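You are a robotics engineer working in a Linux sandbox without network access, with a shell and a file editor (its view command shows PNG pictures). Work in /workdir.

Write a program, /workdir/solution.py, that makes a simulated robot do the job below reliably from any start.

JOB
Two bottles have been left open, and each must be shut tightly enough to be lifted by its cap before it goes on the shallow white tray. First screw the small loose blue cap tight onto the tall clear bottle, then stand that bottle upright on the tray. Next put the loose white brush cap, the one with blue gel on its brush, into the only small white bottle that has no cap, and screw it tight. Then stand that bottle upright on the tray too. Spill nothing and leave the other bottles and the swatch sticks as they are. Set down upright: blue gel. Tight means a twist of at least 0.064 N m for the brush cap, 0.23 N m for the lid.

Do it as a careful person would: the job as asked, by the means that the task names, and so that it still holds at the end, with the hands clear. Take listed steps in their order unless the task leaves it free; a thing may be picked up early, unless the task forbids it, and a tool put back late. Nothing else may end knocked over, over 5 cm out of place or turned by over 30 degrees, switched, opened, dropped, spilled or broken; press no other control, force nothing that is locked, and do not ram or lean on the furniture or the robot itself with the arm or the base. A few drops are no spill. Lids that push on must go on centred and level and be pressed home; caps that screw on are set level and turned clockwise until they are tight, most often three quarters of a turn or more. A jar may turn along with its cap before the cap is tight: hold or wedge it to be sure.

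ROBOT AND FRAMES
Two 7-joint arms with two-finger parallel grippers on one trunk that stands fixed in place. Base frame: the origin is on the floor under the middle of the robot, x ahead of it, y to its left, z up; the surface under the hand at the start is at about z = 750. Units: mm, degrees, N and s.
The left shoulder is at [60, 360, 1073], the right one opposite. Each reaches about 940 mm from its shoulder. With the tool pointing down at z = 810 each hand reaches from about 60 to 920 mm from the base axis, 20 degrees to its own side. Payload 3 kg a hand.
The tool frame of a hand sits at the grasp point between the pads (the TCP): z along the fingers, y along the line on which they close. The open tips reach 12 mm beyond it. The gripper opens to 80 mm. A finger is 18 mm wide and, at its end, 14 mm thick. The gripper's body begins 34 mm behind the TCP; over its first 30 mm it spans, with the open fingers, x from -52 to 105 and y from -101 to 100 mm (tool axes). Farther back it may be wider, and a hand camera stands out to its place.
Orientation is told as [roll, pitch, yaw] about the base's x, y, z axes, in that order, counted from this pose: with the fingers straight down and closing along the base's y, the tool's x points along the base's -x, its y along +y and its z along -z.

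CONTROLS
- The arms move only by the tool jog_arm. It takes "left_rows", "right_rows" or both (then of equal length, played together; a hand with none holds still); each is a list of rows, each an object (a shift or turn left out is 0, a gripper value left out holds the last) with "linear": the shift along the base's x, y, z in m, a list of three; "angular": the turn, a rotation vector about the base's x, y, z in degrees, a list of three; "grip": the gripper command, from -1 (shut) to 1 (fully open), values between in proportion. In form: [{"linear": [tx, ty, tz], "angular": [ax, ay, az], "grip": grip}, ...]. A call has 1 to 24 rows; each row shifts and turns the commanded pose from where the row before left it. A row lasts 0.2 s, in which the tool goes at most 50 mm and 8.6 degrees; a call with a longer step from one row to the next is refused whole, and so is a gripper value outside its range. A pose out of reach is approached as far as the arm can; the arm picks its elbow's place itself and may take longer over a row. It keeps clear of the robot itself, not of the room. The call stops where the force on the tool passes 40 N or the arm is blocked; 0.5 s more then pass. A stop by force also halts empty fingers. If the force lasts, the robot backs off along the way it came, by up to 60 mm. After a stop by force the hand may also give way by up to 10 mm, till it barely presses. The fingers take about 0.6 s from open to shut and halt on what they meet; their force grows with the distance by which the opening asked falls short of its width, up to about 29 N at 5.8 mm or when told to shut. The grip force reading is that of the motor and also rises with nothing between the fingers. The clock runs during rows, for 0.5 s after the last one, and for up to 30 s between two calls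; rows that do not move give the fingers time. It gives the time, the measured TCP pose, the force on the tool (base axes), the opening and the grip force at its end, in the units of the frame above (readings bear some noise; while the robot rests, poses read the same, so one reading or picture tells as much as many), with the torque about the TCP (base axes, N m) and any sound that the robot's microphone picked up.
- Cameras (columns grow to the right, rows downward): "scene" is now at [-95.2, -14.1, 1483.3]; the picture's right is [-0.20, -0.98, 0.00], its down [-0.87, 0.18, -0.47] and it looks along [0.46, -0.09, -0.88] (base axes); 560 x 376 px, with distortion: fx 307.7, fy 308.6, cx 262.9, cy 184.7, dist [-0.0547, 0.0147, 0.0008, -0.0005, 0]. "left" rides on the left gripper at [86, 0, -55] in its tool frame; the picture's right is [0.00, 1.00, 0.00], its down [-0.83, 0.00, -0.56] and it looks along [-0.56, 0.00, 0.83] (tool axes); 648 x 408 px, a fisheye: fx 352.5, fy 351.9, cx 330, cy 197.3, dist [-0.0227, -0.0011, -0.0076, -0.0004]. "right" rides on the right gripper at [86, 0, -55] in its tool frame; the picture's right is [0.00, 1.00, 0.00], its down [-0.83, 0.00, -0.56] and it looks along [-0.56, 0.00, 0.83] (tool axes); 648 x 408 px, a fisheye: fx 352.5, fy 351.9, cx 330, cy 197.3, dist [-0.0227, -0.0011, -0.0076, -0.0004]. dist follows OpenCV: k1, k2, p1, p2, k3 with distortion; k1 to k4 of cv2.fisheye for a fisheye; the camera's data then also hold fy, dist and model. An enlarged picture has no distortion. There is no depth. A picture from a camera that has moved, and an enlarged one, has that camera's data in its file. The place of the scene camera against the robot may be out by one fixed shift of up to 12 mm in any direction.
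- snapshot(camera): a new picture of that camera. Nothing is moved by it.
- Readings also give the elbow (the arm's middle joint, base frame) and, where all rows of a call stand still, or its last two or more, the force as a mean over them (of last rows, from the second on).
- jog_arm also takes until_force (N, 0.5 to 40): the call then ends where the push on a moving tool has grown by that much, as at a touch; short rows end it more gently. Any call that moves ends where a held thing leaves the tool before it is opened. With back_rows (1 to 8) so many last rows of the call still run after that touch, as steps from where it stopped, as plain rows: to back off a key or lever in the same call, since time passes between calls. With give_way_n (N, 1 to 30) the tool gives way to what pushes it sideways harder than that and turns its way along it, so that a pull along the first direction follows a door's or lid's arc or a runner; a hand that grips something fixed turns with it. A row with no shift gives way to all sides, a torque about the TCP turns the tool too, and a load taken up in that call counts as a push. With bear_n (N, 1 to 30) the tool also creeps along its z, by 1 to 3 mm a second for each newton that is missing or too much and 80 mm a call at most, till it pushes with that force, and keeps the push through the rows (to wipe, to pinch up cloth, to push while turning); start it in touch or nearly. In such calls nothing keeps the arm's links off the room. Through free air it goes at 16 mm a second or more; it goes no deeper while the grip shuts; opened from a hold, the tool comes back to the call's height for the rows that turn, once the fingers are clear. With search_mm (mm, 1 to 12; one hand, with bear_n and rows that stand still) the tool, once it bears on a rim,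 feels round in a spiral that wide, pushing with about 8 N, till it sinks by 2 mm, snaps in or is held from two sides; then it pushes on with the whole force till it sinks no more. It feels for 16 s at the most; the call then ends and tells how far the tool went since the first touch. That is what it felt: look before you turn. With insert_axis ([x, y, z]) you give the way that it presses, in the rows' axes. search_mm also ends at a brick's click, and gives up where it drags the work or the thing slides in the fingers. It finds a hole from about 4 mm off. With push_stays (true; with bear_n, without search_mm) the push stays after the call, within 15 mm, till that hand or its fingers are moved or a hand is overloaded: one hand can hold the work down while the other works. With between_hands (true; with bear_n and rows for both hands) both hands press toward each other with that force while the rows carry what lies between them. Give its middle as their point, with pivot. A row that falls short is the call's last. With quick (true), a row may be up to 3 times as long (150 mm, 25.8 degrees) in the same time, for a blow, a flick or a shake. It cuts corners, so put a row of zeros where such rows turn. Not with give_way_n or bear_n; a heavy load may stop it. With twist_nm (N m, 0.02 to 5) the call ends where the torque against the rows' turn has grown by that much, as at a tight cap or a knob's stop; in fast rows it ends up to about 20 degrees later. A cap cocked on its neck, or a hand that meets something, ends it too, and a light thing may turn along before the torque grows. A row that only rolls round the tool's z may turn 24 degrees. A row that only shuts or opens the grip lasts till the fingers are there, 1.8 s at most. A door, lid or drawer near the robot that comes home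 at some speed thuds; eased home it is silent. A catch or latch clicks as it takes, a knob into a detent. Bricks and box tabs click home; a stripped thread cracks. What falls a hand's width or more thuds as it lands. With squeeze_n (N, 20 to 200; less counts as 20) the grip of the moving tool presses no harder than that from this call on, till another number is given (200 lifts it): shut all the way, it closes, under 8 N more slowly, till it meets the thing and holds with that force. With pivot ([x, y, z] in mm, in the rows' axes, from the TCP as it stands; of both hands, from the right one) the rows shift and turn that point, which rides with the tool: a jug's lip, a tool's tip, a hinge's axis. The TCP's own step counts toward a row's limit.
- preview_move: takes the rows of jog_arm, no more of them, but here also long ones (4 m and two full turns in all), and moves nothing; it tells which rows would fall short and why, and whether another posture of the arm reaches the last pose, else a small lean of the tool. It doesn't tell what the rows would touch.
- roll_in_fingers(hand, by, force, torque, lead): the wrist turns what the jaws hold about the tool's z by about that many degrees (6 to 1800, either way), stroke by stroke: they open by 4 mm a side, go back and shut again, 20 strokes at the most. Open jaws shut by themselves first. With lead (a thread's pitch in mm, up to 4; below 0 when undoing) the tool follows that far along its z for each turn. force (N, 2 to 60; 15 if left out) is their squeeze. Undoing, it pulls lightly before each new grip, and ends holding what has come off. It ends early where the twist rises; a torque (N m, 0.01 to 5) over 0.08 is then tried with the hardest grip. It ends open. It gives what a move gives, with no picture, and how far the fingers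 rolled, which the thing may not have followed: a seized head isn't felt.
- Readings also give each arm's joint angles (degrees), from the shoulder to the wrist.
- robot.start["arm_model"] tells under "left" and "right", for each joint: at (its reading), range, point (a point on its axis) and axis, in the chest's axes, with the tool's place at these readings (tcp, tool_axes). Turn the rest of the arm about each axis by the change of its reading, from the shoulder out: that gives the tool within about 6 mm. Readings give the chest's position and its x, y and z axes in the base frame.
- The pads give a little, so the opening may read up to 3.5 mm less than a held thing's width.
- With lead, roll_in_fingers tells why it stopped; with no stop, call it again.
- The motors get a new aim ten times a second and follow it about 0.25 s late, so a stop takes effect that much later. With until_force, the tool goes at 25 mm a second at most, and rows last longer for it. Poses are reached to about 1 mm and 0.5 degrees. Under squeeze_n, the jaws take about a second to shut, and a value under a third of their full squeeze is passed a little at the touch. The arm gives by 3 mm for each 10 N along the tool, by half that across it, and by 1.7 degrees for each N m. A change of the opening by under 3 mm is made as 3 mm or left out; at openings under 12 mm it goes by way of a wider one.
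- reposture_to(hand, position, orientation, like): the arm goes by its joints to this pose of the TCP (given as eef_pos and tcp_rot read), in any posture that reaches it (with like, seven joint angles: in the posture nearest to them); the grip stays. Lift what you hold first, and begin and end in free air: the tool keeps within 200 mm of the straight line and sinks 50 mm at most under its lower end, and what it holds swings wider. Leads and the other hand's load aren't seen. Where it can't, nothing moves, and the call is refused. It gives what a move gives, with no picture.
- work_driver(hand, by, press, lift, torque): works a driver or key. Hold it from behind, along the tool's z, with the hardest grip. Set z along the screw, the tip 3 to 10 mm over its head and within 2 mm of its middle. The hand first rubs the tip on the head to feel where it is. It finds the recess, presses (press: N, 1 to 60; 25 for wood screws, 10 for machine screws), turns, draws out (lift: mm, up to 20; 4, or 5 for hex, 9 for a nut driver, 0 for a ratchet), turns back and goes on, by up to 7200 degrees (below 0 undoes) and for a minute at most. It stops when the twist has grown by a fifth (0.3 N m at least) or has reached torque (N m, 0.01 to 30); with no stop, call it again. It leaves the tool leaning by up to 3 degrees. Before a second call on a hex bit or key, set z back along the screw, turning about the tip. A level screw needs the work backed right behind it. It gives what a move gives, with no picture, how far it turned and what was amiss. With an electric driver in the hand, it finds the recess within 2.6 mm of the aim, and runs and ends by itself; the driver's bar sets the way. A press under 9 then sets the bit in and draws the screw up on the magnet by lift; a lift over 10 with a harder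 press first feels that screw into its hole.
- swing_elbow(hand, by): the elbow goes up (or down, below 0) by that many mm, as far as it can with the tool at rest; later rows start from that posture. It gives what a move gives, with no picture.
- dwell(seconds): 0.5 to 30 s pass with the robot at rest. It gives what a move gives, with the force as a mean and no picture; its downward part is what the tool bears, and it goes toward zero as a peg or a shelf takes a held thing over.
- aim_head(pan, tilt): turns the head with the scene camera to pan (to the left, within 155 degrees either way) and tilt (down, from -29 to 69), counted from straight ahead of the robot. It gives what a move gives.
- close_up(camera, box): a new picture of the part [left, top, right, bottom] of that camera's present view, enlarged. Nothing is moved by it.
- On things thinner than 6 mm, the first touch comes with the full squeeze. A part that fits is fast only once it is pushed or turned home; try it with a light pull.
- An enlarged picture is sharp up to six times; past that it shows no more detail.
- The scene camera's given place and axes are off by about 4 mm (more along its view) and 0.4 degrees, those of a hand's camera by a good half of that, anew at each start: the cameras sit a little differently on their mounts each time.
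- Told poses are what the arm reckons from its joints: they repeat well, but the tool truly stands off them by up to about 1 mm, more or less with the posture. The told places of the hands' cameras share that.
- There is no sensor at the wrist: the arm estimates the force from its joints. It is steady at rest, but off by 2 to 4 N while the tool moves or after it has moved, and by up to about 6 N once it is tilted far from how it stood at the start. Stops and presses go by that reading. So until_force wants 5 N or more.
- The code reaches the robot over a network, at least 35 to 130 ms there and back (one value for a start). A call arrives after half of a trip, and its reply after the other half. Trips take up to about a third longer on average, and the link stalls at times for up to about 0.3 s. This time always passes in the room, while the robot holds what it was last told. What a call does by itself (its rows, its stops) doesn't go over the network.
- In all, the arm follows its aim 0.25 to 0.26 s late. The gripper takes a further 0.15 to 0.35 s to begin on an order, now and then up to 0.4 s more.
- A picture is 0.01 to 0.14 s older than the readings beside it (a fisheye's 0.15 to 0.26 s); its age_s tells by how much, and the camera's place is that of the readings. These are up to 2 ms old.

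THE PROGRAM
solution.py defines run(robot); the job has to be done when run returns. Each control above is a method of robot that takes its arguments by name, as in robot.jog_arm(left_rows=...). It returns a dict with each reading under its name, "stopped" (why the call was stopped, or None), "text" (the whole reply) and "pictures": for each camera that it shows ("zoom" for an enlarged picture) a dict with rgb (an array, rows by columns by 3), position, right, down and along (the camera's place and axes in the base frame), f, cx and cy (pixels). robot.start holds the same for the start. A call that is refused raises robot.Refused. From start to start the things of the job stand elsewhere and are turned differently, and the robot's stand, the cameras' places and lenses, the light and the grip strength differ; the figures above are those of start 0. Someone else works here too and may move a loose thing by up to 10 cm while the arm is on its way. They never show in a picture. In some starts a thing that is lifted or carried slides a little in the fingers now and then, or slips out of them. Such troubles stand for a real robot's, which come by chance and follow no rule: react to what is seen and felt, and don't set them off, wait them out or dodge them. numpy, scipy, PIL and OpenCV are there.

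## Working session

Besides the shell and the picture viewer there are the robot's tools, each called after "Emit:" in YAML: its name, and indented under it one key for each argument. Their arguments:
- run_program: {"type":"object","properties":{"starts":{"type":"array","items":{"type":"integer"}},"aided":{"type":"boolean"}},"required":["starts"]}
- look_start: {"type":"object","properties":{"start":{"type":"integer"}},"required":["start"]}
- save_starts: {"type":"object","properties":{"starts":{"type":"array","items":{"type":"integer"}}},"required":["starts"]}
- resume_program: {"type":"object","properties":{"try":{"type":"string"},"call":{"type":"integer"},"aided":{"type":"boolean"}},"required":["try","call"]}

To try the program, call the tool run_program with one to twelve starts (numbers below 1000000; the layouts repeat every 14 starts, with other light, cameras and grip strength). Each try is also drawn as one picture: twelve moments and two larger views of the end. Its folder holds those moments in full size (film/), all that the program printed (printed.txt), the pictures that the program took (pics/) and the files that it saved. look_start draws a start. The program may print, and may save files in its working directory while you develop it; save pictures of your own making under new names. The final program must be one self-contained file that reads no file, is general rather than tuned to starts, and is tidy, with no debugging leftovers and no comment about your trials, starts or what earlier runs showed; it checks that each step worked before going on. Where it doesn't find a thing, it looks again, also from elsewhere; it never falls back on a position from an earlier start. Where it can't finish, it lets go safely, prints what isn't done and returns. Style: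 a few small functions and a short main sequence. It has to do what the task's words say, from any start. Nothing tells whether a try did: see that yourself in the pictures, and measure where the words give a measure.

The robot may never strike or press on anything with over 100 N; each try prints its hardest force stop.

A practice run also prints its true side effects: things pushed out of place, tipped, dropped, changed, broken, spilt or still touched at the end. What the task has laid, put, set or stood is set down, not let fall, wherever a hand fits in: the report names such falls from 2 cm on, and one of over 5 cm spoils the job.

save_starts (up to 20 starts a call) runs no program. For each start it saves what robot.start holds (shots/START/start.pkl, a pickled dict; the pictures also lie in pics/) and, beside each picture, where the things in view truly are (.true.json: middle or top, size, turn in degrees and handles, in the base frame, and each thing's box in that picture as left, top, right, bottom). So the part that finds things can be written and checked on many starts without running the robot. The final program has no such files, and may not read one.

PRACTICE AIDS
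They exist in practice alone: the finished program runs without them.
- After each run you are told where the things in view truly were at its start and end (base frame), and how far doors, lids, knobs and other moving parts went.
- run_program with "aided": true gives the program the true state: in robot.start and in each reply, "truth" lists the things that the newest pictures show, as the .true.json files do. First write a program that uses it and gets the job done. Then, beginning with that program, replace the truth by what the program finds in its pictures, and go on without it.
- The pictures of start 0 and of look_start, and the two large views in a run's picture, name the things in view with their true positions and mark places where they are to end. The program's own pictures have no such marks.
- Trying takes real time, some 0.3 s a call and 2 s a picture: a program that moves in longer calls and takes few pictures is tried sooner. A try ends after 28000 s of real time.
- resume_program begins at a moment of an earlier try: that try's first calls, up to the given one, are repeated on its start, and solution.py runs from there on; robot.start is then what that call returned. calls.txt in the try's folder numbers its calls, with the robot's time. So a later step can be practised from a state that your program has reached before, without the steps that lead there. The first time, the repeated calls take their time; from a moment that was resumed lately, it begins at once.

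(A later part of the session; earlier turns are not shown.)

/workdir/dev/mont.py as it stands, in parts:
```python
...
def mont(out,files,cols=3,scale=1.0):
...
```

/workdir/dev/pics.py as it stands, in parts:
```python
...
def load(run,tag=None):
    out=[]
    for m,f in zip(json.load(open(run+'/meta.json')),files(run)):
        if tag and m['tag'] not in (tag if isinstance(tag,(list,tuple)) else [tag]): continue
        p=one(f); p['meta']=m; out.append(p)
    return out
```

```bash
cd /workdir; ls; ls dev runs | head -80; cat dev/aided1.py
```

```text
dev
pics
runs
shots
solution.py
start0
v
dev:
aided1.py
base0.py
mont.py
pics.py

runs:
002_start3
003_start0
004_start0
005_start1
006_start1
007_start1
008_start1
009_start1
010_start1
011_start2
011_start7
012_start0
012_start10
012_start11
012_start12
012_start13
012_start3
012_start4
012_start5
012_start6
012_start7
012_start8
012_start9
import numpy as np, cv2, pickle, json
from scipy.spatial.transform import Rotation as Rot
DOWN = np.diag([-1.0, 1.0, -1.0])
LOG=open('log.txt','w'); META=[]
def log(*a): print(*a,file=LOG,flush=True)
def rpy(r,p,y): return Rot.from_euler('xyz',[r,p,y],degrees=True).as_matrix()@DOWN
def unit(a): return np.array([np.cos(np.radians(a)),np.sin(np.radians(a)),0])
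def azim(v): return np.degrees(np.arctan2(v[1],v[0]))
def at(p,z): return np.array([p[0],p[1],z],float)
def project(p,X):
    v=np.atleast_2d(X)-p['position']; x,y,z=v@p['right'],v@p['down'],v@p['along']
    fy=p.get('fy',p['f']); k=p.get('dist')
    if p.get('model')=='fisheye':
        r=np.hypot(x,y)+1e-9; t=np.arctan2(r,z); td=t*(1+k[0]*t**2+k[1]*t**4+k[2]*t**6+k[3]*t**8); a,b=x/r*td,y/r*td
    else:
        a,b=x/z,y/z
        if k is not None:
            r2=a*a+b*b; g=1+k[0]*r2+k[1]*r2*r2+k[4]*r2**3
            a,b=a*g+2*k[2]*a*b+k[3]*(r2+2*a*a), b*g+k[2]*(r2+2*b*b)+2*k[3]*a*b
    return np.c_[p['f']*a+p['cx'],fy*b+p['cy']]
NAMES={'lid':'lid','cleanser refill bottle':'bottle','white swatch tray':'tray','blue gel bottle':'gel','brush cap':'brush'}
class Bot:
    def __init__(s,robot):
        s.r=robot; s.last=robot.start; s.T={}; s.n=0; s.held=None; s.rel=None; s.note(robot.start,'start'); s.scene=robot.start['pictures']['scene']
    def note(s,o,name):
        if not hasattr(s,'g0'): s.g0=np.array([t for t in o['truth'] if t['name']=='blue gel bottle'][0]['centre'])
        for t in o.get('truth',[]):
            k=NAMES.get(t['name']); c=np.array(t['centre'])
            if k is None: continue
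            if k=='brush' and abs(c[2]-793)<2 and min(np.linalg.norm((c-s.g0)[:2]-q) for q in [(27,-57),(39,-110),(71,65),(124,129),(111,194),(134,-11),(136,-161)])<12: continue
            if k=='brush' and abs(c[2]-793)<2 and c[0]-s.g0[0]>100: continue
            if k in s.T and k!=s.held and (np.linalg.norm(c-s.T[k]['c'])>6) and not(s.held and {k,s.held} in({'lid','bottle'},{'brush','gel'})): log('MOVED',s.n,name,k,s.T[k]['c'],s.T[k]['yaw'],'->',c,t['yaw'],t['tilt'],'L',s.last['left_eef_pos'],'R',s.last['right_eef_pos'])
            s.T[k]=dict(t,c=c)
            if k==s.held:
                rel=rpy(*s.last['left_tcp_rot']).T@(c-s.last['left_eef_pos'])
                if s.rel is None: s.rel=rel
                log('   ' if np.linalg.norm(rel-s.rel)<1.6 else 'SLID',s.n,s.last['clock'],k,rel.round(1),'tilt',t['tilt'],'pitch',s.last['left_tcp_rot'][1],c,'w',s.last['left_grip_width'])
                if np.linalg.norm(rel-s.rel)>=1.6: s.rel=rel
    def call(s,name,**k):
        o=getattr(s.r,name)(**k); s.n+=1
        if 'left_eef_pos' in o: s.last=o
        x=[l for l in o['text'].split('\n') if not l.startswith(('left','right','chest','head','clock','taken')) and 'times;' not in l and 'changed by as much' not in l]
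        if x: log('TEXT',s.n,name,x)
        s.note(o,name); return o
    def hold(s,k): s.held=k; s.rel=None; s.note(s.last,'hold')
    def snap(s,cam,tag):
        p=s.call('snapshot',camera=cam)['pictures'][cam]; s.meta(tag,cam); return p
    def meta(s,tag,cam):
        META.append(dict(n=s.n,tag=tag,cam=cam,T={k:{a:b for a,b in v.items() if a!='c'} for k,v in s.T.items()},pose={h:[s.last[h+'_eef_pos'],s.last[h+'_tcp_rot'],s.last[h+'_grip_width']] for h in('left','right')})); json.dump(META,open('meta.json','w'))
    def zoom(s,cam,X,half,tag):
        p=dict(s.r.start['pictures'][cam])
        if cam!='scene':
            R=rpy(*s.last[cam+'_tcp_rot']); p.update(position=s.last[cam+'_eef_pos']+R@[86,0,-55],right=R@[0,1,0],down=R@[-.828,0,-.561],along=R@[-.561,0,.828])
        u=project(p,X)[0]; h=half*p['f']/np.linalg.norm(np.array(X)-p['position']); H,W=p['rgb'].shape[:2]
        o=s.call('close_up',camera=cam,box=[int(max(0,u[0]-h)),int(max(0,u[1]-h)),int(min(W,u[0]+h)),int(min(H,u[1]+h))]); s.meta(tag,cam); return o['pictures']['zoom']
class Lost(Exception): pass
class Arm:
    def __init__(s,b,h): s.b=b; s.h=h; s.aim=s.pos; s.R=s.rot; s.ang=np.zeros(2)
    pos=property(lambda s:np.array(s.b.last[s.h+'_eef_pos'],float))
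    rot=property(lambda s:rpy(*s.b.last[s.h+'_tcp_rot']))
    width=property(lambda s:s.b.last[s.h+'_grip_width'])
    def jog(s,rows,**k):
        o=s.b.call('jog_arm',**{s.h+'_rows':rows},**k)
        if s.b.held and s.h=='left' and (s.width<10 or 'left' in (o['stopped'] or '').split(':')[-1]): raise Lost()
        return o
    def go(s,p=None,pitch=None,yaw=None,step=45,ang=8,width=None,**k):
        p=s.aim if p is None else np.array(p,float); a=np.array([s.ang[0] if pitch is None else pitch,s.ang[1] if yaw is None else yaw],float)
        n=max(1,int(np.ceil(max(np.linalg.norm(p-s.aim)/step,np.linalg.norm(a-s.ang)/ang))))
        Rs=[s.R]+[rpy(0,*(s.ang+(a-s.ang)*(i+1)/n)) for i in range(n)]
        rows=[{'linear':list((p-s.aim)/n/1000),'angular':list(Rot.from_matrix(Rs[i+1]@Rs[i].T).as_rotvec(degrees=True))} for i in range(n)]
        if width is not None: rows[0]['grip']=width/40-1
        for i in range(0,n,24):
            o=s.jog(rows[i:i+24],**k)
            if o['stopped']: break
        s.aim,s.ang,s.R=p,a,Rs[-1]
        if o['stopped'] or np.linalg.norm(s.pos-p)>2: s.aim=s.pos
        return o
    def fine(s,p,**k):
        s.go(p,**k); E=[]
        for i in range(6):
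            e=p-s.pos; E.append(round(np.linalg.norm(e),1))
            if np.linalg.norm(e)<0.55: break
            s.go(s.aim+0.7*e)
        log('fine',s.h,*E,'ang',round(np.degrees(Rot.from_matrix(s.rot@s.R.T).magnitude()),1))
    def grip(s,w,**k): return s.jog([{'grip':w/40-1}],**k)
def job(b):
    L,R=Arm(b,'left'),Arm(b,'right'); c=lambda k:b.T[k]['c']
    b.zoom('scene',[380,100,780],200,'s_front'); b.zoom('scene',[350,-190,750],230,'s_tray'); b.zoom('scene',[640,230,770],190,'s_mat')
    L.go([400,130,1020],20,0); b.snap('left','h_front')
    # hold the bottle
    az=azim(c('bottle')-[330,-400,0]); d=unit(az)
    R.go(at(c('bottle'),980)-d*130,90,az-180); b.snap('right','r_high')
    L.go([400,280,1020],0,-60)
    R.go(at(c('bottle'),850)-d*90); b.snap('right','r_near')
    R.go(at(c('bottle'),822)-d*60)
    R.fine(at(c('bottle'),821),step=20); R.grip(0); b.snap('right','r_hold')
    v=c('bottle')-c('lid')
    if np.hypot(*v[:2])<100:
        R.go(R.aim+[0,0,3]); R.go(R.aim+[np.sign(v[0])*50,0,0],step=10); R.go(R.aim-[0,0,3]); v=c('bottle')-c('lid')
    L.go(at(c('lid'),960),0,azim(v)); b.snap('left','lid_high')
    L.go(at(c('lid'),800),width=48); b.zoom('left',c('lid'),35,'lid_near')
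    L.fine(at(c('lid'),764.5),step=10); L.grip(0); b.hold('lid'); b.zoom('left',L.pos,30,'lid_held0')
    for z in (780,820,880,945): L.go(at(L.aim,z),step=25)
    L.go(at(c('bottle'),945),step=25); L.go(yaw=az-90,ang=20); L.fine(at(c('bottle'),920)); b.zoom('left',L.pos-[0,0,15],40,'lid_over')
    L.go(yaw=50,ang=20)
    L.fine(at(c('bottle')+L.pos-c('lid'),917)); L.go(at(L.aim,900),step=3,until_force=6); log('seat',L.pos,c('lid'),b.T['lid']['tilt']); b.hold(None)
    r0=b.T['lid']['yaw']-b.T['bottle']['yaw']
    M=[]
    def step(by):
        o=L.go(yaw=L.ang[1]-by,ang=6,bear_n=5); M.append([o['left_moment'][2],o['right_moment'][2],(r0-b.T['lid']['yaw']+b.T['bottle']['yaw'])%360]); return o
    for i in range(14): o=step(14)
    log('lid stroke',L.pos,c('lid'),o['left_grasp_force'],o['right_grasp_force'],o['left_joint angles'])
    L.grip(45); L.go(L.pos+[0,0,8]); L.go(yaw=20,ang=20); L.fine(at(c('lid'),901)); L.grip(0)
    for i in range(60):
        step(3); A=np.array(M); ex=(A[:,0]-A[:,1])/2
        if ex[-4:].mean()-np.median(ex[:-4])>0.27: break
    step(3); step(3); log('RAMP',json.dumps(M)); log('lid end',M[-1],c('lid'),c('bottle'),L.pos,b.T['bottle']['tilt'])
    L.grip(45); L.go(L.pos+[0,0,30]); b.zoom('left',c('lid'),35,'lid_on')
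    R.grip(80); R.go(R.aim-d*90); b.snap('right','r_done'); R.go(R.aim+[0,0,200]); R.go([450,-560,1080],0,0)
    L.fine(at(c('lid'),897),step=10); L.grip(0); b.hold('lid')
    ty=b.T['tray']['yaw']; u=unit(ty); u=u if u@[-.5,-1,0]>0 else -u
    def carry(P,z):
        for i in range(4): L.go(L.aim+(at(P,z)-L.aim)/(4-i),step=10)
    L.go(L.aim+[0,0,18],step=10); b.snap('left','carry1'); b.zoom('scene',c('tray'),230,'s_tray2'); carry(c('tray')+u*48,L.aim[2]); L.go(at(L.aim,897),step=3,until_force=7); log('set',L.pos,c('bottle'),b.T['bottle']['foot_top_z']); b.hold(None); L.grip(60)
    L.go(at(L.aim,1000)); b.snap('left','placed1')
    # brush
    L.go(at(c('gel'),960)+[-20,0,0],20,0); b.snap('left','h_mat'); b.zoom('left',(c('gel')+c('brush'))/2,90,'h_mat_z')
    L.go(at(c('gel'),850),0,30); b.zoom('left',at(c('gel'),800),30,'neck_a')
    L.go(yaw=-150,ang=20); b.zoom('left',at(c('gel'),800),30,'neck_b')
    az=b.T['brush']['yaw']+90; d=unit(az); T=at(c('brush'),768.5)-d*18
    L.go(at(L.aim,900)); L.go(T+[0,0,130],40,az-180,width=32); b.snap('left','brush_high'); T=at(c('brush'),768.5)-d*18
    L.go(T+[0,0,25]); b.zoom('left',c('brush'),48,'brush_near')
    L.fine(T,step=6); L.grip(0); b.hold('brush'); b.zoom('left',c('brush'),45,'brush_held0')
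    for z in (785,830,900): L.go(at(L.aim,z),step=25)
    L.go(pitch=-50); L.go(yaw=-48)
    b.snap('left','brush_up'); R.go(at(c('gel'),1000)-unit(42)*200,84,42-180); R.go(at(c('gel'),905)-unit(42)*175); log('right view',R.pos,b.last['right_joint angles'])
    L.go(at(c('gel'),880)+L.pos-c('brush'),step=25); L.fine(at(c('gel'),847)+L.pos-c('brush'),step=20); b.zoom('left',at(c('gel'),822),40,'brush_over'); b.zoom('right',at(c('gel'),822),45,'brush_side')
    P=L.pos
    for q in ((0,0),(0,1.5),(0,-1.5),(1.5,0),(-1.5,0),(1.5,1.5),(-1.5,1.5),(1.5,-1.5),(-1.5,-1.5)):
        L.fine(P+unit(-48)*q[0]+unit(42)*q[1]); L.go(L.aim-[0,0,16],step=2,until_force=6); log('try',q,c('brush'),b.T['brush']['tilt'],b.last['left_ft_force'])
        if c('brush')[2]<835: break
        L.go(at(L.aim,P[2]))
    L.go(L.aim-[0,0,18],step=4,until_force=7); L.fine(at(c('gel'),811)+L.pos-c('brush')); L.go(L.aim-[0,0,16],step=3,until_force=6); R.go(R.aim-unit(42)*50+[0,0,130]); R.go([450,-560,1080],0,0); log('in',L.pos,c('brush'),c('gel'),b.last['left_joint angles']); b.hold(None); b.zoom('left',at(c('gel'),805),35,'brush_in')
    L.grip(34); L.go(L.aim-L.rot[:,2]*40); L.go(L.aim+[0,0,50]); L.go(at(c('gel'),880),0,60); b.zoom('left',at(c('gel'),825),35,'captop')
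    r0=b.T['brush']['yaw']-b.T['gel']['yaw']
    for bear,by in ((8,270),(8,270),(8,120),(15,120),(28,120)):
        L.fine(at(c('gel'),820),step=15); L.grip(0); z0=L.pos[2]
        L.go(yaw=60-by,ang=6,bear_n=bear); log('gel stroke',bear,by,z0,L.pos,c('gel'),'rel',(r0-b.T['brush']['yaw']+b.T['gel']['yaw'])%360)
        L.grip(34); L.go(L.pos+[0,0,15]); L.go(yaw=60,ang=20)
    b.zoom('scene',c('tray'),230,'s_tray3'); b.snap('left','x')
    P=c('tray')-u*50; yaw=azim(c('bottle')-P); yaw-=360*(yaw>80)
    L.go(yaw=yaw,ang=20); L.fine(at(c('gel'),822),step=15); L.grip(0); b.hold('brush')
    L.go(L.aim+[0,0,20],step=10); L.go(L.aim+[-100,0,0],step=20); carry(P-u*60,L.aim[2]); carry(P,L.aim[2]); L.go(at(L.aim,818),step=3,until_force=6); log('set',L.pos,c('gel')); b.hold(None); L.grip(50)
    L.go(at(L.aim,1000)); b.snap('left','placed2')
def run(robot):
    b=Bot(robot)
    try: job(b)
    except Lost:
        k=b.held; b.held=None; log('LOST',b.n,k,b.last['left_eef_pos']); b.call('dwell',seconds=2); b.snap('left','lost'); b.snap('scene','lost'); log('LOST at',b.T[k])
    print(''.join(l for l in open('log.txt') if l[:4] in('LOST',))[:300])
```

```bash
cd /workdir; cat dev/pics.py dev/mont.py; cat dev/base0.py; ls runs/012_start0 runs/012_start0/pics | head -120
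```

```text
import json,glob,os,numpy as np
from PIL import Image
def files(run):
    return sorted([f for f in glob.glob(run+'/pics/*.png') if not os.path.basename(f).startswith('000')],key=lambda f:int(os.path.basename(f).split('_')[0]))
def one(f):
    p=json.load(open(f[:-4]+'.json')); p={k:(np.array(v) if isinstance(v,list) else v) for k,v in p.items()}
    p['rgb']=np.array(Image.open(f).convert('RGB')); p['file']=f; return p
def load(run,tag=None):
    out=[]
    for m,f in zip(json.load(open(run+'/meta.json')),files(run)):
        if tag and m['tag'] not in (tag if isinstance(tag,(list,tuple)) else [tag]): continue
        p=one(f); p['meta']=m; out.append(p)
    return out
import sys
from PIL import Image
def mont(out,files,cols=3,scale=1.0):
    ims=[Image.open(f).convert('RGB') if isinstance(f,str) else Image.fromarray(f) for f in files]
    ims=[i.resize((int(i.width*scale),int(i.height*scale)),Image.LANCZOS) for i in ims]
    w=max(i.width for i in ims)
    rows=[ims[k:k+cols] for k in range(0,len(ims),cols)]
    W=Image.new('RGB',(w*min(cols,len(ims)),sum(max(i.height for i in r) for r in rows)))
    y=0
    for r in rows:
        for k,i in enumerate(r): W.paste(i,(k*w,y))
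        y+=max(i.height for i in r)
    W.save(out)
if __name__=='__main__': mont(sys.argv[1],sys.argv[4:],int(sys.argv[2]),float(sys.argv[3]))
import numpy as np, cv2, pickle, time
from scipy.spatial.transform import Rotation as Rot
DOWN = np.diag([-1.0, 1.0, -1.0])
def rpy(r,p,y): return Rot.from_euler('xyz',[r,p,y],degrees=True).as_matrix()@DOWN
class Bot:
    def __init__(s, robot):
        s.r=robot; s.last=robot.start
    def call(s,name,**k):
        o=getattr(s.r,name)(**k)
        if 'left_eef_pos' in o: s.last=o
        return o
    def pos(s,h): return np.array(s.last[h+'_eef_pos'],float)
    def rot(s,h): return rpy(*s.last[h+'_tcp_rot'])
    def rows(s,h,p,R=None,grip=None,step=45,ang=8):
        d=np.array(p,float)-s.pos(h)
        a=np.zeros(3) if R is None else Rot.from_matrix(R@s.rot(h).T).as_rotvec(degrees=True)
        n=max(1,int(np.ceil(max(np.linalg.norm(d)/step,np.linalg.norm(a)/ang))))
        row={'linear':list(d/n/1000),'angular':list(a/n)}
        if grip is not None: row['grip']=grip
        return [dict(row) for _ in range(n)]
    def move(s,h,p,R=None,grip=None,step=45,ang=8,**k):
        rows=s.rows(h,p,R,grip,step,ang)
        for i in range(0,len(rows),24):
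            o=s.call('jog_arm',**{h+'_rows':rows[i:i+24]},**k)
            if o['stopped']: print('STOP',o['stopped']); break
        return o
    def show(s,h,tag=''):
        L=s.last
        print(tag,h,'t',L['clock'],L[h+'_eef_pos'],L[h+'_tcp_rot'],'F',L[h+'_ft_force'],'M',L[h+'_moment'],'w',L[h+'_grip_width'],L[h+'_grasp_force'],'q',L[h+'_joint angles'],L['stopped'])
    def fine(s,h,p,R,**k):
        s.move(h,p,R,**k)
        for _ in range(3):
            e=np.linalg.norm(s.pos(h)-p); a=np.degrees(Rot.from_matrix(R@s.rot(h).T).magnitude())
            if e<0.3 and a<0.2: break
            s.move(h,p,R)
    def grip(s,h,w,**k):
        return s.call('jog_arm',**{h+'_rows':[{'grip':w/40-1}]},**k)
    def tr(s,name,near=None):
        c=[t for t in s.last.get('truth',[]) if t['name']==name]
        if near is not None: c.sort(key=lambda t:np.linalg.norm(np.array(t['centre'])[:2]-np.array(near)[:2]))
        return c[0] if c else None
    def ts(s,*names,near=None):
        o=''
        for n in names:
            t=s.tr(n,near)
            o+=' | %s %s'%(n[:5],None if t is None else '%d,%d,%d y%d t%d'%(*t['centre'],t['yaw'],t['tilt']))
        return o
    def brief(s,h,tag=''):
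        L=s.last
        print(L['clock'],L[h+'_eef_pos'],L[h+'_tcp_rot'],'F',L[h+'_ft_force'],'M',L[h+'_moment'],'w',L[h+'_grip_width'],L[h+'_grasp_force'],(L['stopped'] or '')[11:70],{k:v for k,v in L.items() if not k.startswith(('left','right','stopped','chest','head','truth','pictures','text','clock'))} or '',tag)
def side(az,down):
    a,d=np.radians([az,down])
    z=np.array([np.cos(a)*np.cos(d),np.sin(a)*np.cos(d),-np.sin(d)])
    x=np.array([np.cos(a)*np.sin(d),np.sin(a)*np.sin(d),np.cos(d)])
    return np.c_[x,np.cross(z,x),z]
def project(p,X):
    v=np.atleast_2d(X)-p['position']; x,y,z=v@p['right'],v@p['down'],v@p['along']
    fy=p.get('fy',p['f']); k=p.get('dist')
    if p.get('model')=='fisheye':
        r=np.hypot(x,y)+1e-9; t=np.arctan2(r,z); td=t*(1+k[0]*t**2+k[1]*t**4+k[2]*t**6+k[3]*t**8); a,b=x/r*td,y/r*td
    else:
        a,b=x/z,y/z
        if k is not None:
            r2=a*a+b*b; g=1+k[0]*r2+k[1]*r2*r2+k[4]*r2**3
            a,b=a*g+2*k[2]*a*b+k[3]*(r2+2*a*a), b*g+k[2]*(r2+2*b*b)+2*k[3]*a*b
    return np.c_[p['f']*a+p['cx'],fy*b+p['cy']]
def zoom(b,cam,X,half):
    p=dict(b.r.start['pictures'][cam]) if cam in b.r.start.get('pictures',{}) else None
    if cam!='scene':
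        R=b.rot(cam); p=dict(f=352.5,fy=351.9,cx=330,cy=197.3,dist=[-0.0227,-0.0011,-0.0076,-0.0004],model='fisheye',position=b.pos(cam)+R@[86,0,-55],right=R@[0,1,0],down=R@[-.828,0,-.561],along=R@[-.561,0,.828])
    u=project(p,X)[0]; h=half*p['f']/np.linalg.norm(np.array(X)-p['position'])
    return b.call('close_up',camera=cam,box=[int(max(0,u[0]-h)),int(max(0,u[1]-h)),int(min(648,u[0]+h)),int(min(408,u[1]+h))])['pictures']['zoom']
runs/012_start0:
calls.txt
film
film.png
log.txt
meta.json
pics
printed.txt
solution.py

runs/012_start0/pics:
000_left.json
000_left.png
000_right.json
000_right.png
000_scene.json
000_scene.png
001_zoom.json
001_zoom.png
002_zoom.json
002_zoom.png
003_zoom.json
003_zoom.png
005_left.json
005_left.png
008_right.json
008_right.png
011_right.json
011_right.png
019_right.json
019_right.png
026_left.json
026_left.png
028_zoom.json
028_zoom.png
031_zoom.json
031_zoom.png
047_zoom.json
047_zoom.png
108_zoom.json
108_zoom.png
111_right.json
111_right.png
119_left.json
119_left.png
120_zoom.json
120_zoom.png
130_left.json
130_left.png
132_left.json
132_left.png
133_zoom.json
133_zoom.png
135_zoom.json
135_zoom.png
138_zoom.json
138_zoom.png
141_left.json
141_left.png
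144_zoom.json
144_zoom.png
148_zoom.json
148_zoom.png
155_left.json
155_left.png
164_zoom.json
164_zoom.png
165_zoom.json
165_zoom.png
188_zoom.json
188_zoom.png
194_zoom.json
194_zoom.png
251_zoom.json
251_zoom.png
252_left.json
252_left.png
277_left.json
277_left.png
```

```bash
cd /workdir; python3 -c "
import sys; sys.path.insert(0,'dev')
from pics import *; from mont import mont
P=load('runs/012_start0')
print([(p['meta']['tag'],p['rgb'].shape[:2]) for p in P])
mont('v/a.png',[p['rgb'] for p in P[:12]],4,0.72)
mont('v/b.png',[p['rgb'] for p in P[12:]],5,0.6)
"
```

```text
[('s_front', (375, 560)), ('s_tray', (375, 560)), ('s_mat', (375, 560)), ('h_front', (408, 648)), ('r_high', (408, 648)), ('r_near', (408, 648)), ('r_hold', (408, 648)), ('lid_high', (408, 648)), ('lid_near', (648, 648)), ('lid_held0', (648, 648)), ('lid_over', (648, 648)), ('lid_on', (648, 648)), ('r_done', (408, 648)), ('carry1', (408, 648)), ('s_tray2', (375, 560)), ('placed1', (408, 648)), ('h_mat', (408, 648)), ('h_mat_z', (648, 648)), ('neck_a', (648, 648)), ('neck_b', (648, 648)), ('brush_high', (408, 648)), ('brush_near', (648, 648)), ('brush_held0', (648, 648)), ('brush_up', (408, 648)), ('brush_over', (648, 648)), ('brush_side', (648, 648)), ('brush_in', (648, 648)), ('captop', (648, 648)), ('s_tray3', (375, 560)), ('x', (408, 648)), ('placed2', (408, 648))]
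```

View /workdir/v/a.png

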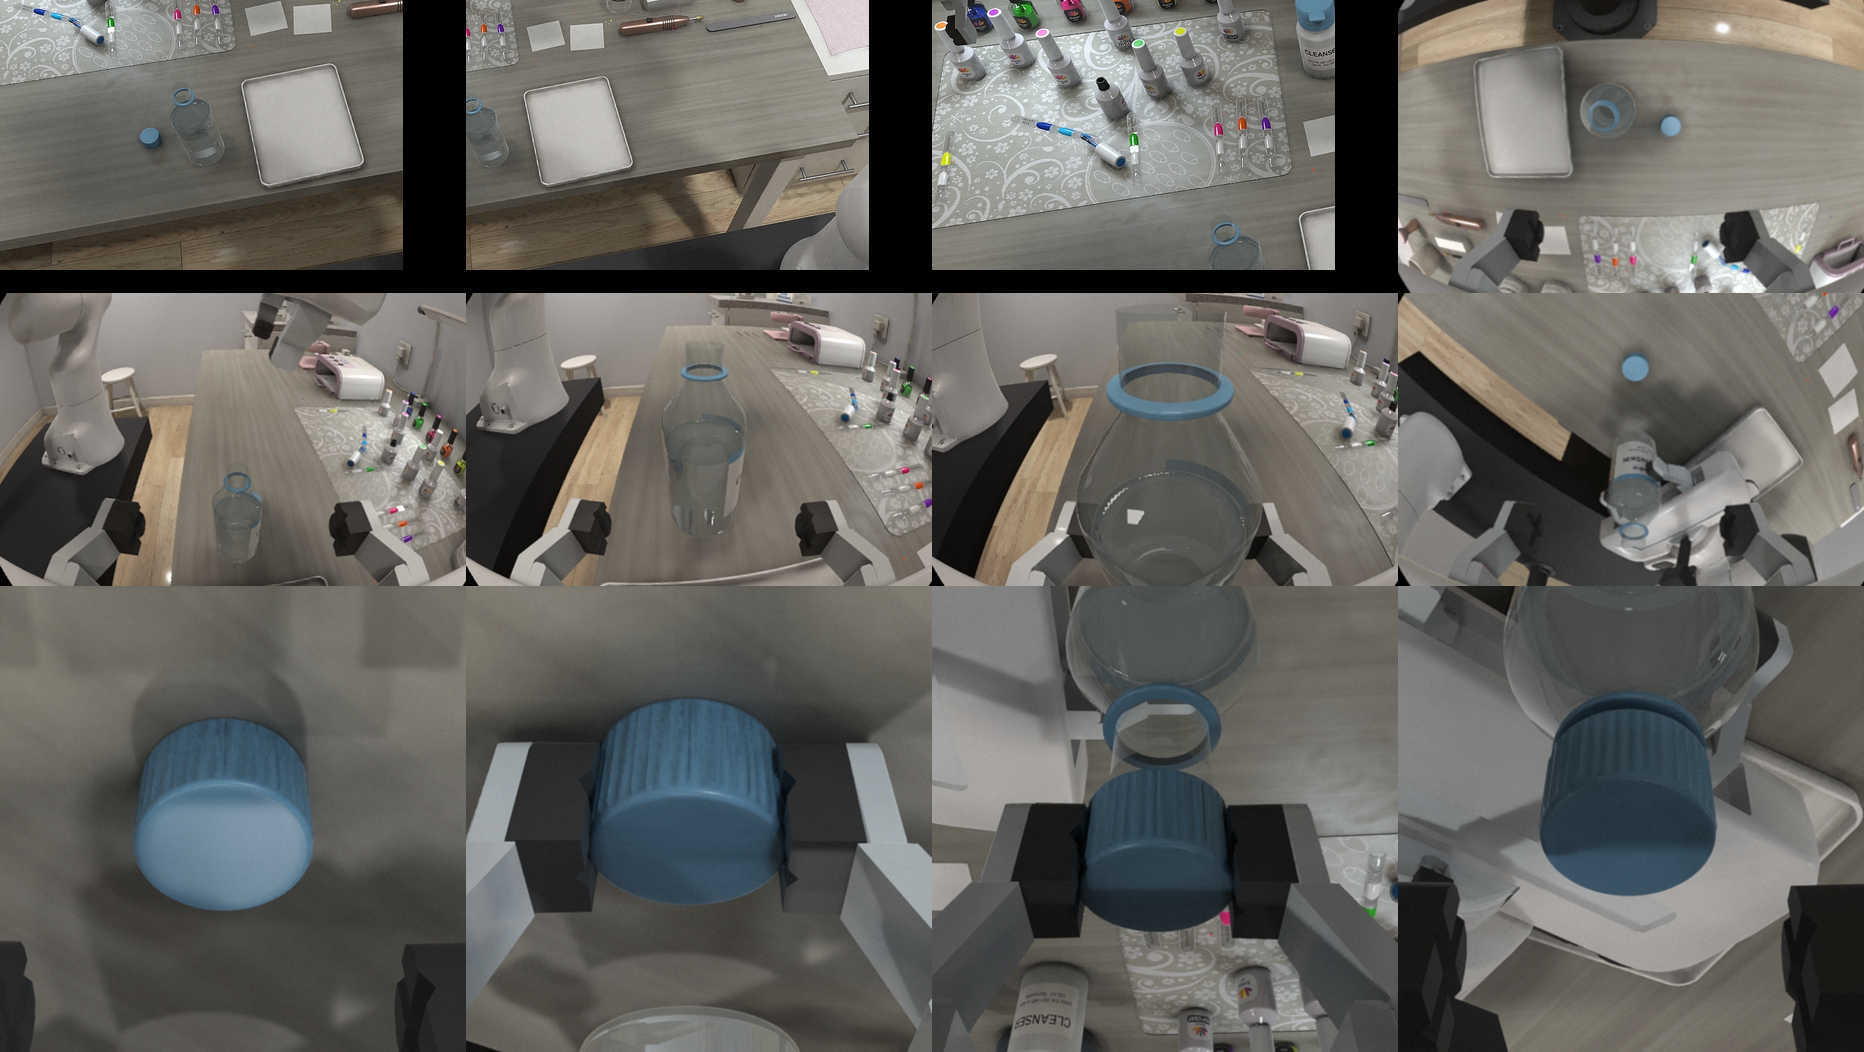

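View /workdir/v/b.png

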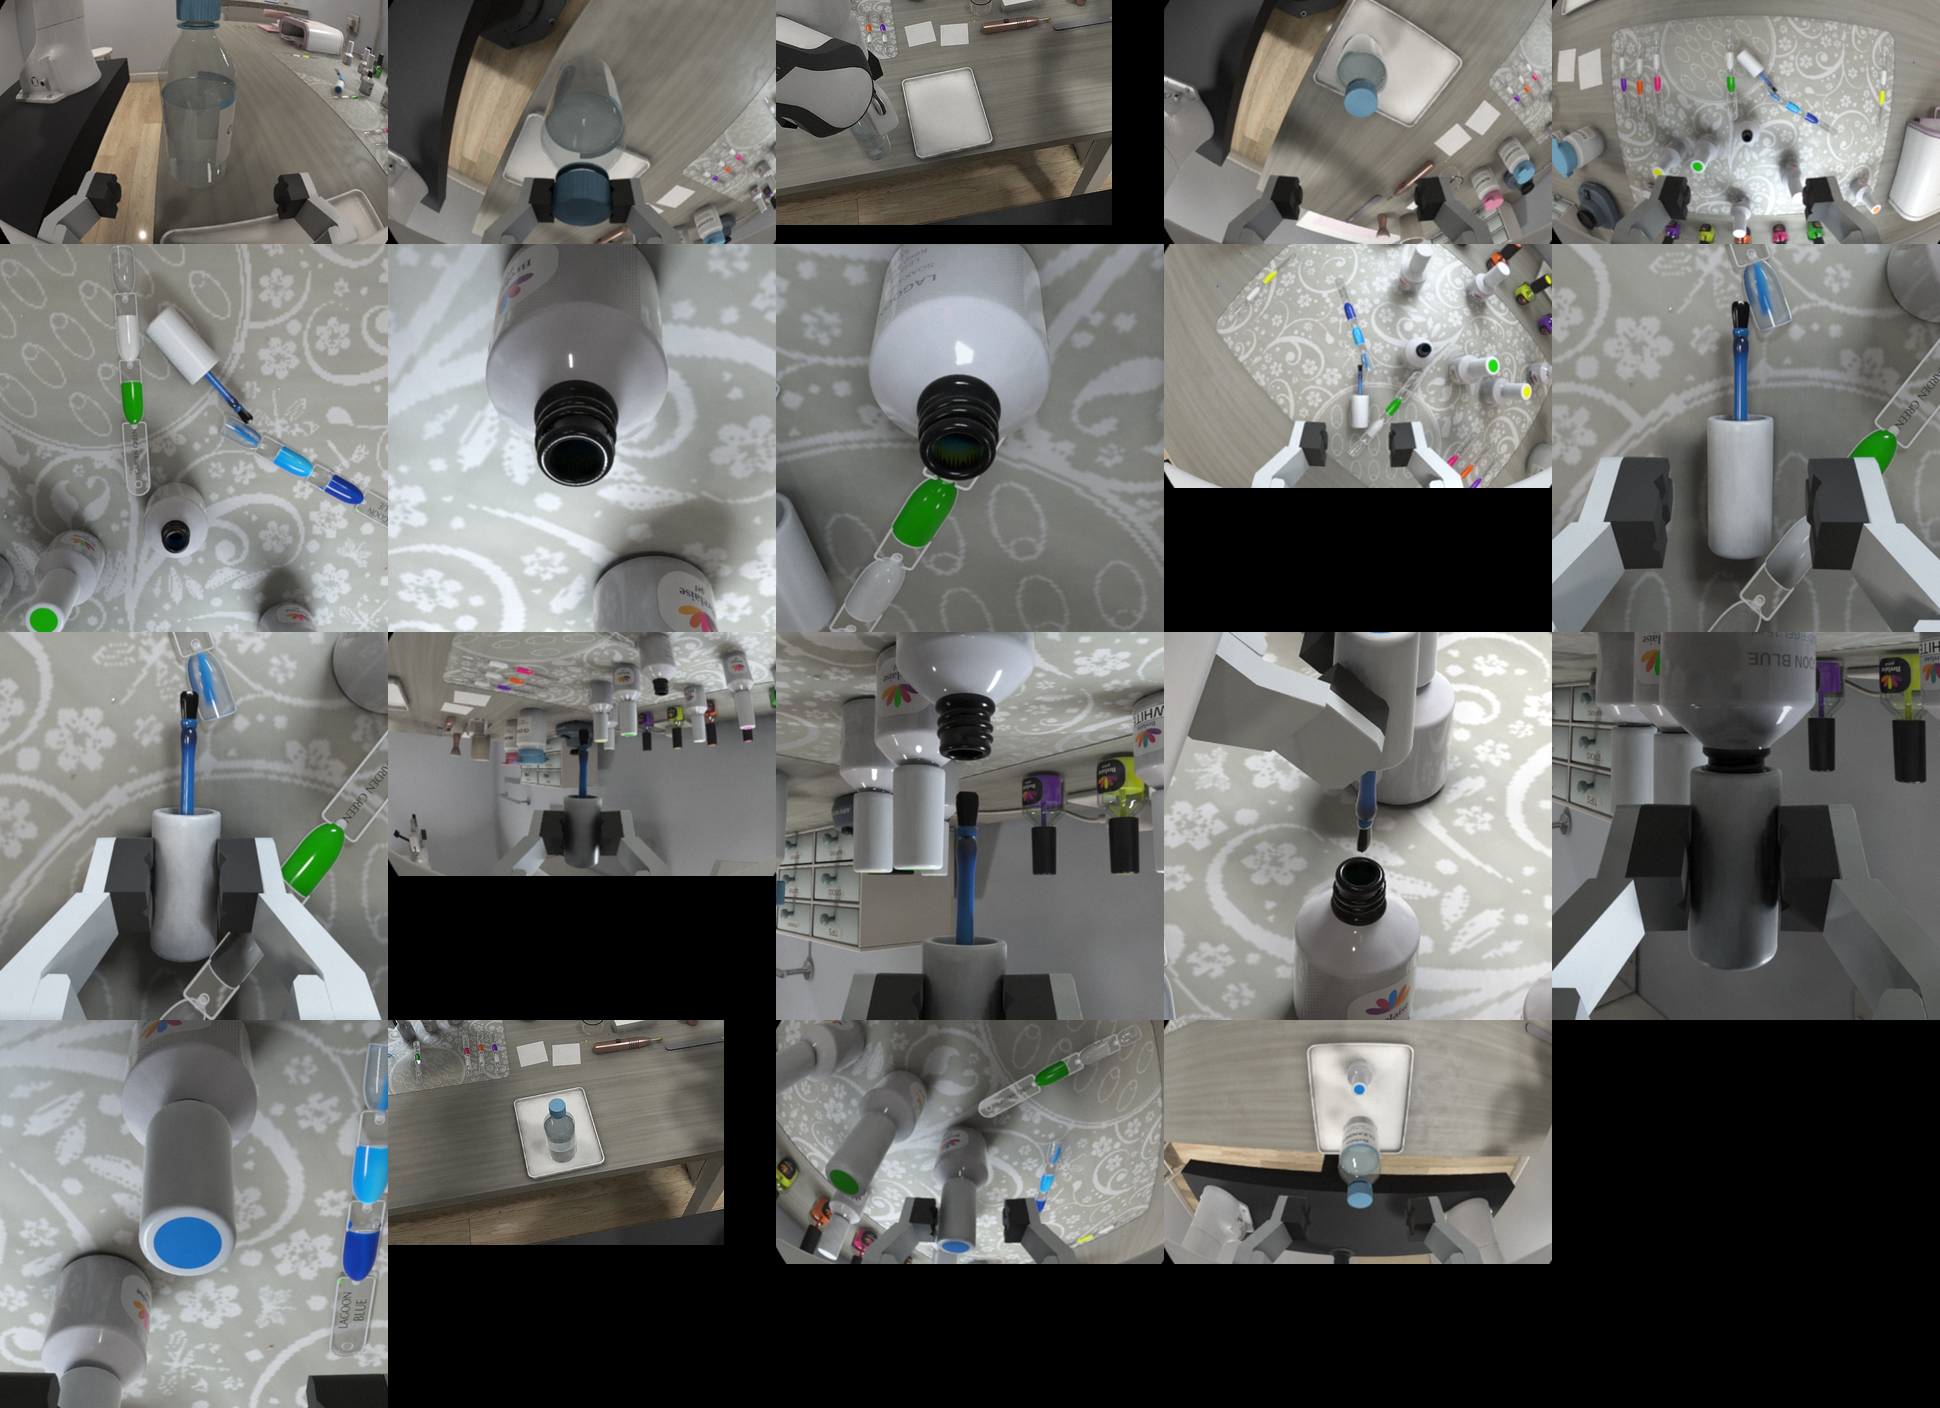

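```bash
cd /workdir; cat > dev/show.py <<'E'
import sys,glob; sys.path.insert(0,'dev')
from pics import *; from mont import mont
runs=sorted(glob.glob('runs/'+sys.argv[1]),key=lambda r:int(r.split('start')[1]))
ims=[p['rgb'] for t in sys.argv[2].split(',') for r in runs for p in load(r,t)]
mont('v/a.png',ims,int(sys.argv[3]),float(sys.argv[4]))
E
python3 dev/show.py '012*' brush_over,brush_side 6 0.45; cat runs/012_start0/pics/028_zoom.json; cat runs/012_start0/pics/005_left.json; grep -n close_up runs/012_start0/calls.txt | head -5
```

```text
{"position": [461.4, 239.0, 854.3], "right": [0.6857, -0.7279, -0.0017], "down": [-0.6011, -0.5676, 0.5625], "along": [-0.4104, -0.3847, -0.8267], "f": 1100.5, "cx": 316.5, "cy": 164.5, "age_s": 0.177}{"position": [337.2, 129.3, 1099.9], "right": [0.0002, 1.0, 0.002], "down": [0.9694, -0.0007, 0.2452], "along": [0.2452, 0.0019, -0.9694], "f": 352.5, "cx": 330.0, "cy": 197.3, "fy": 351.9, "dist": [-0.0227, -0.0011, -0.0076, -0.0004], "model": "fisheye", "age_s": 0.193}1:1 0.1 s close_up
2:2 0.2 s close_up
3:3 0.4 s close_up
24:24 24.9 s close_up
27:27 28.0 s close_up
```

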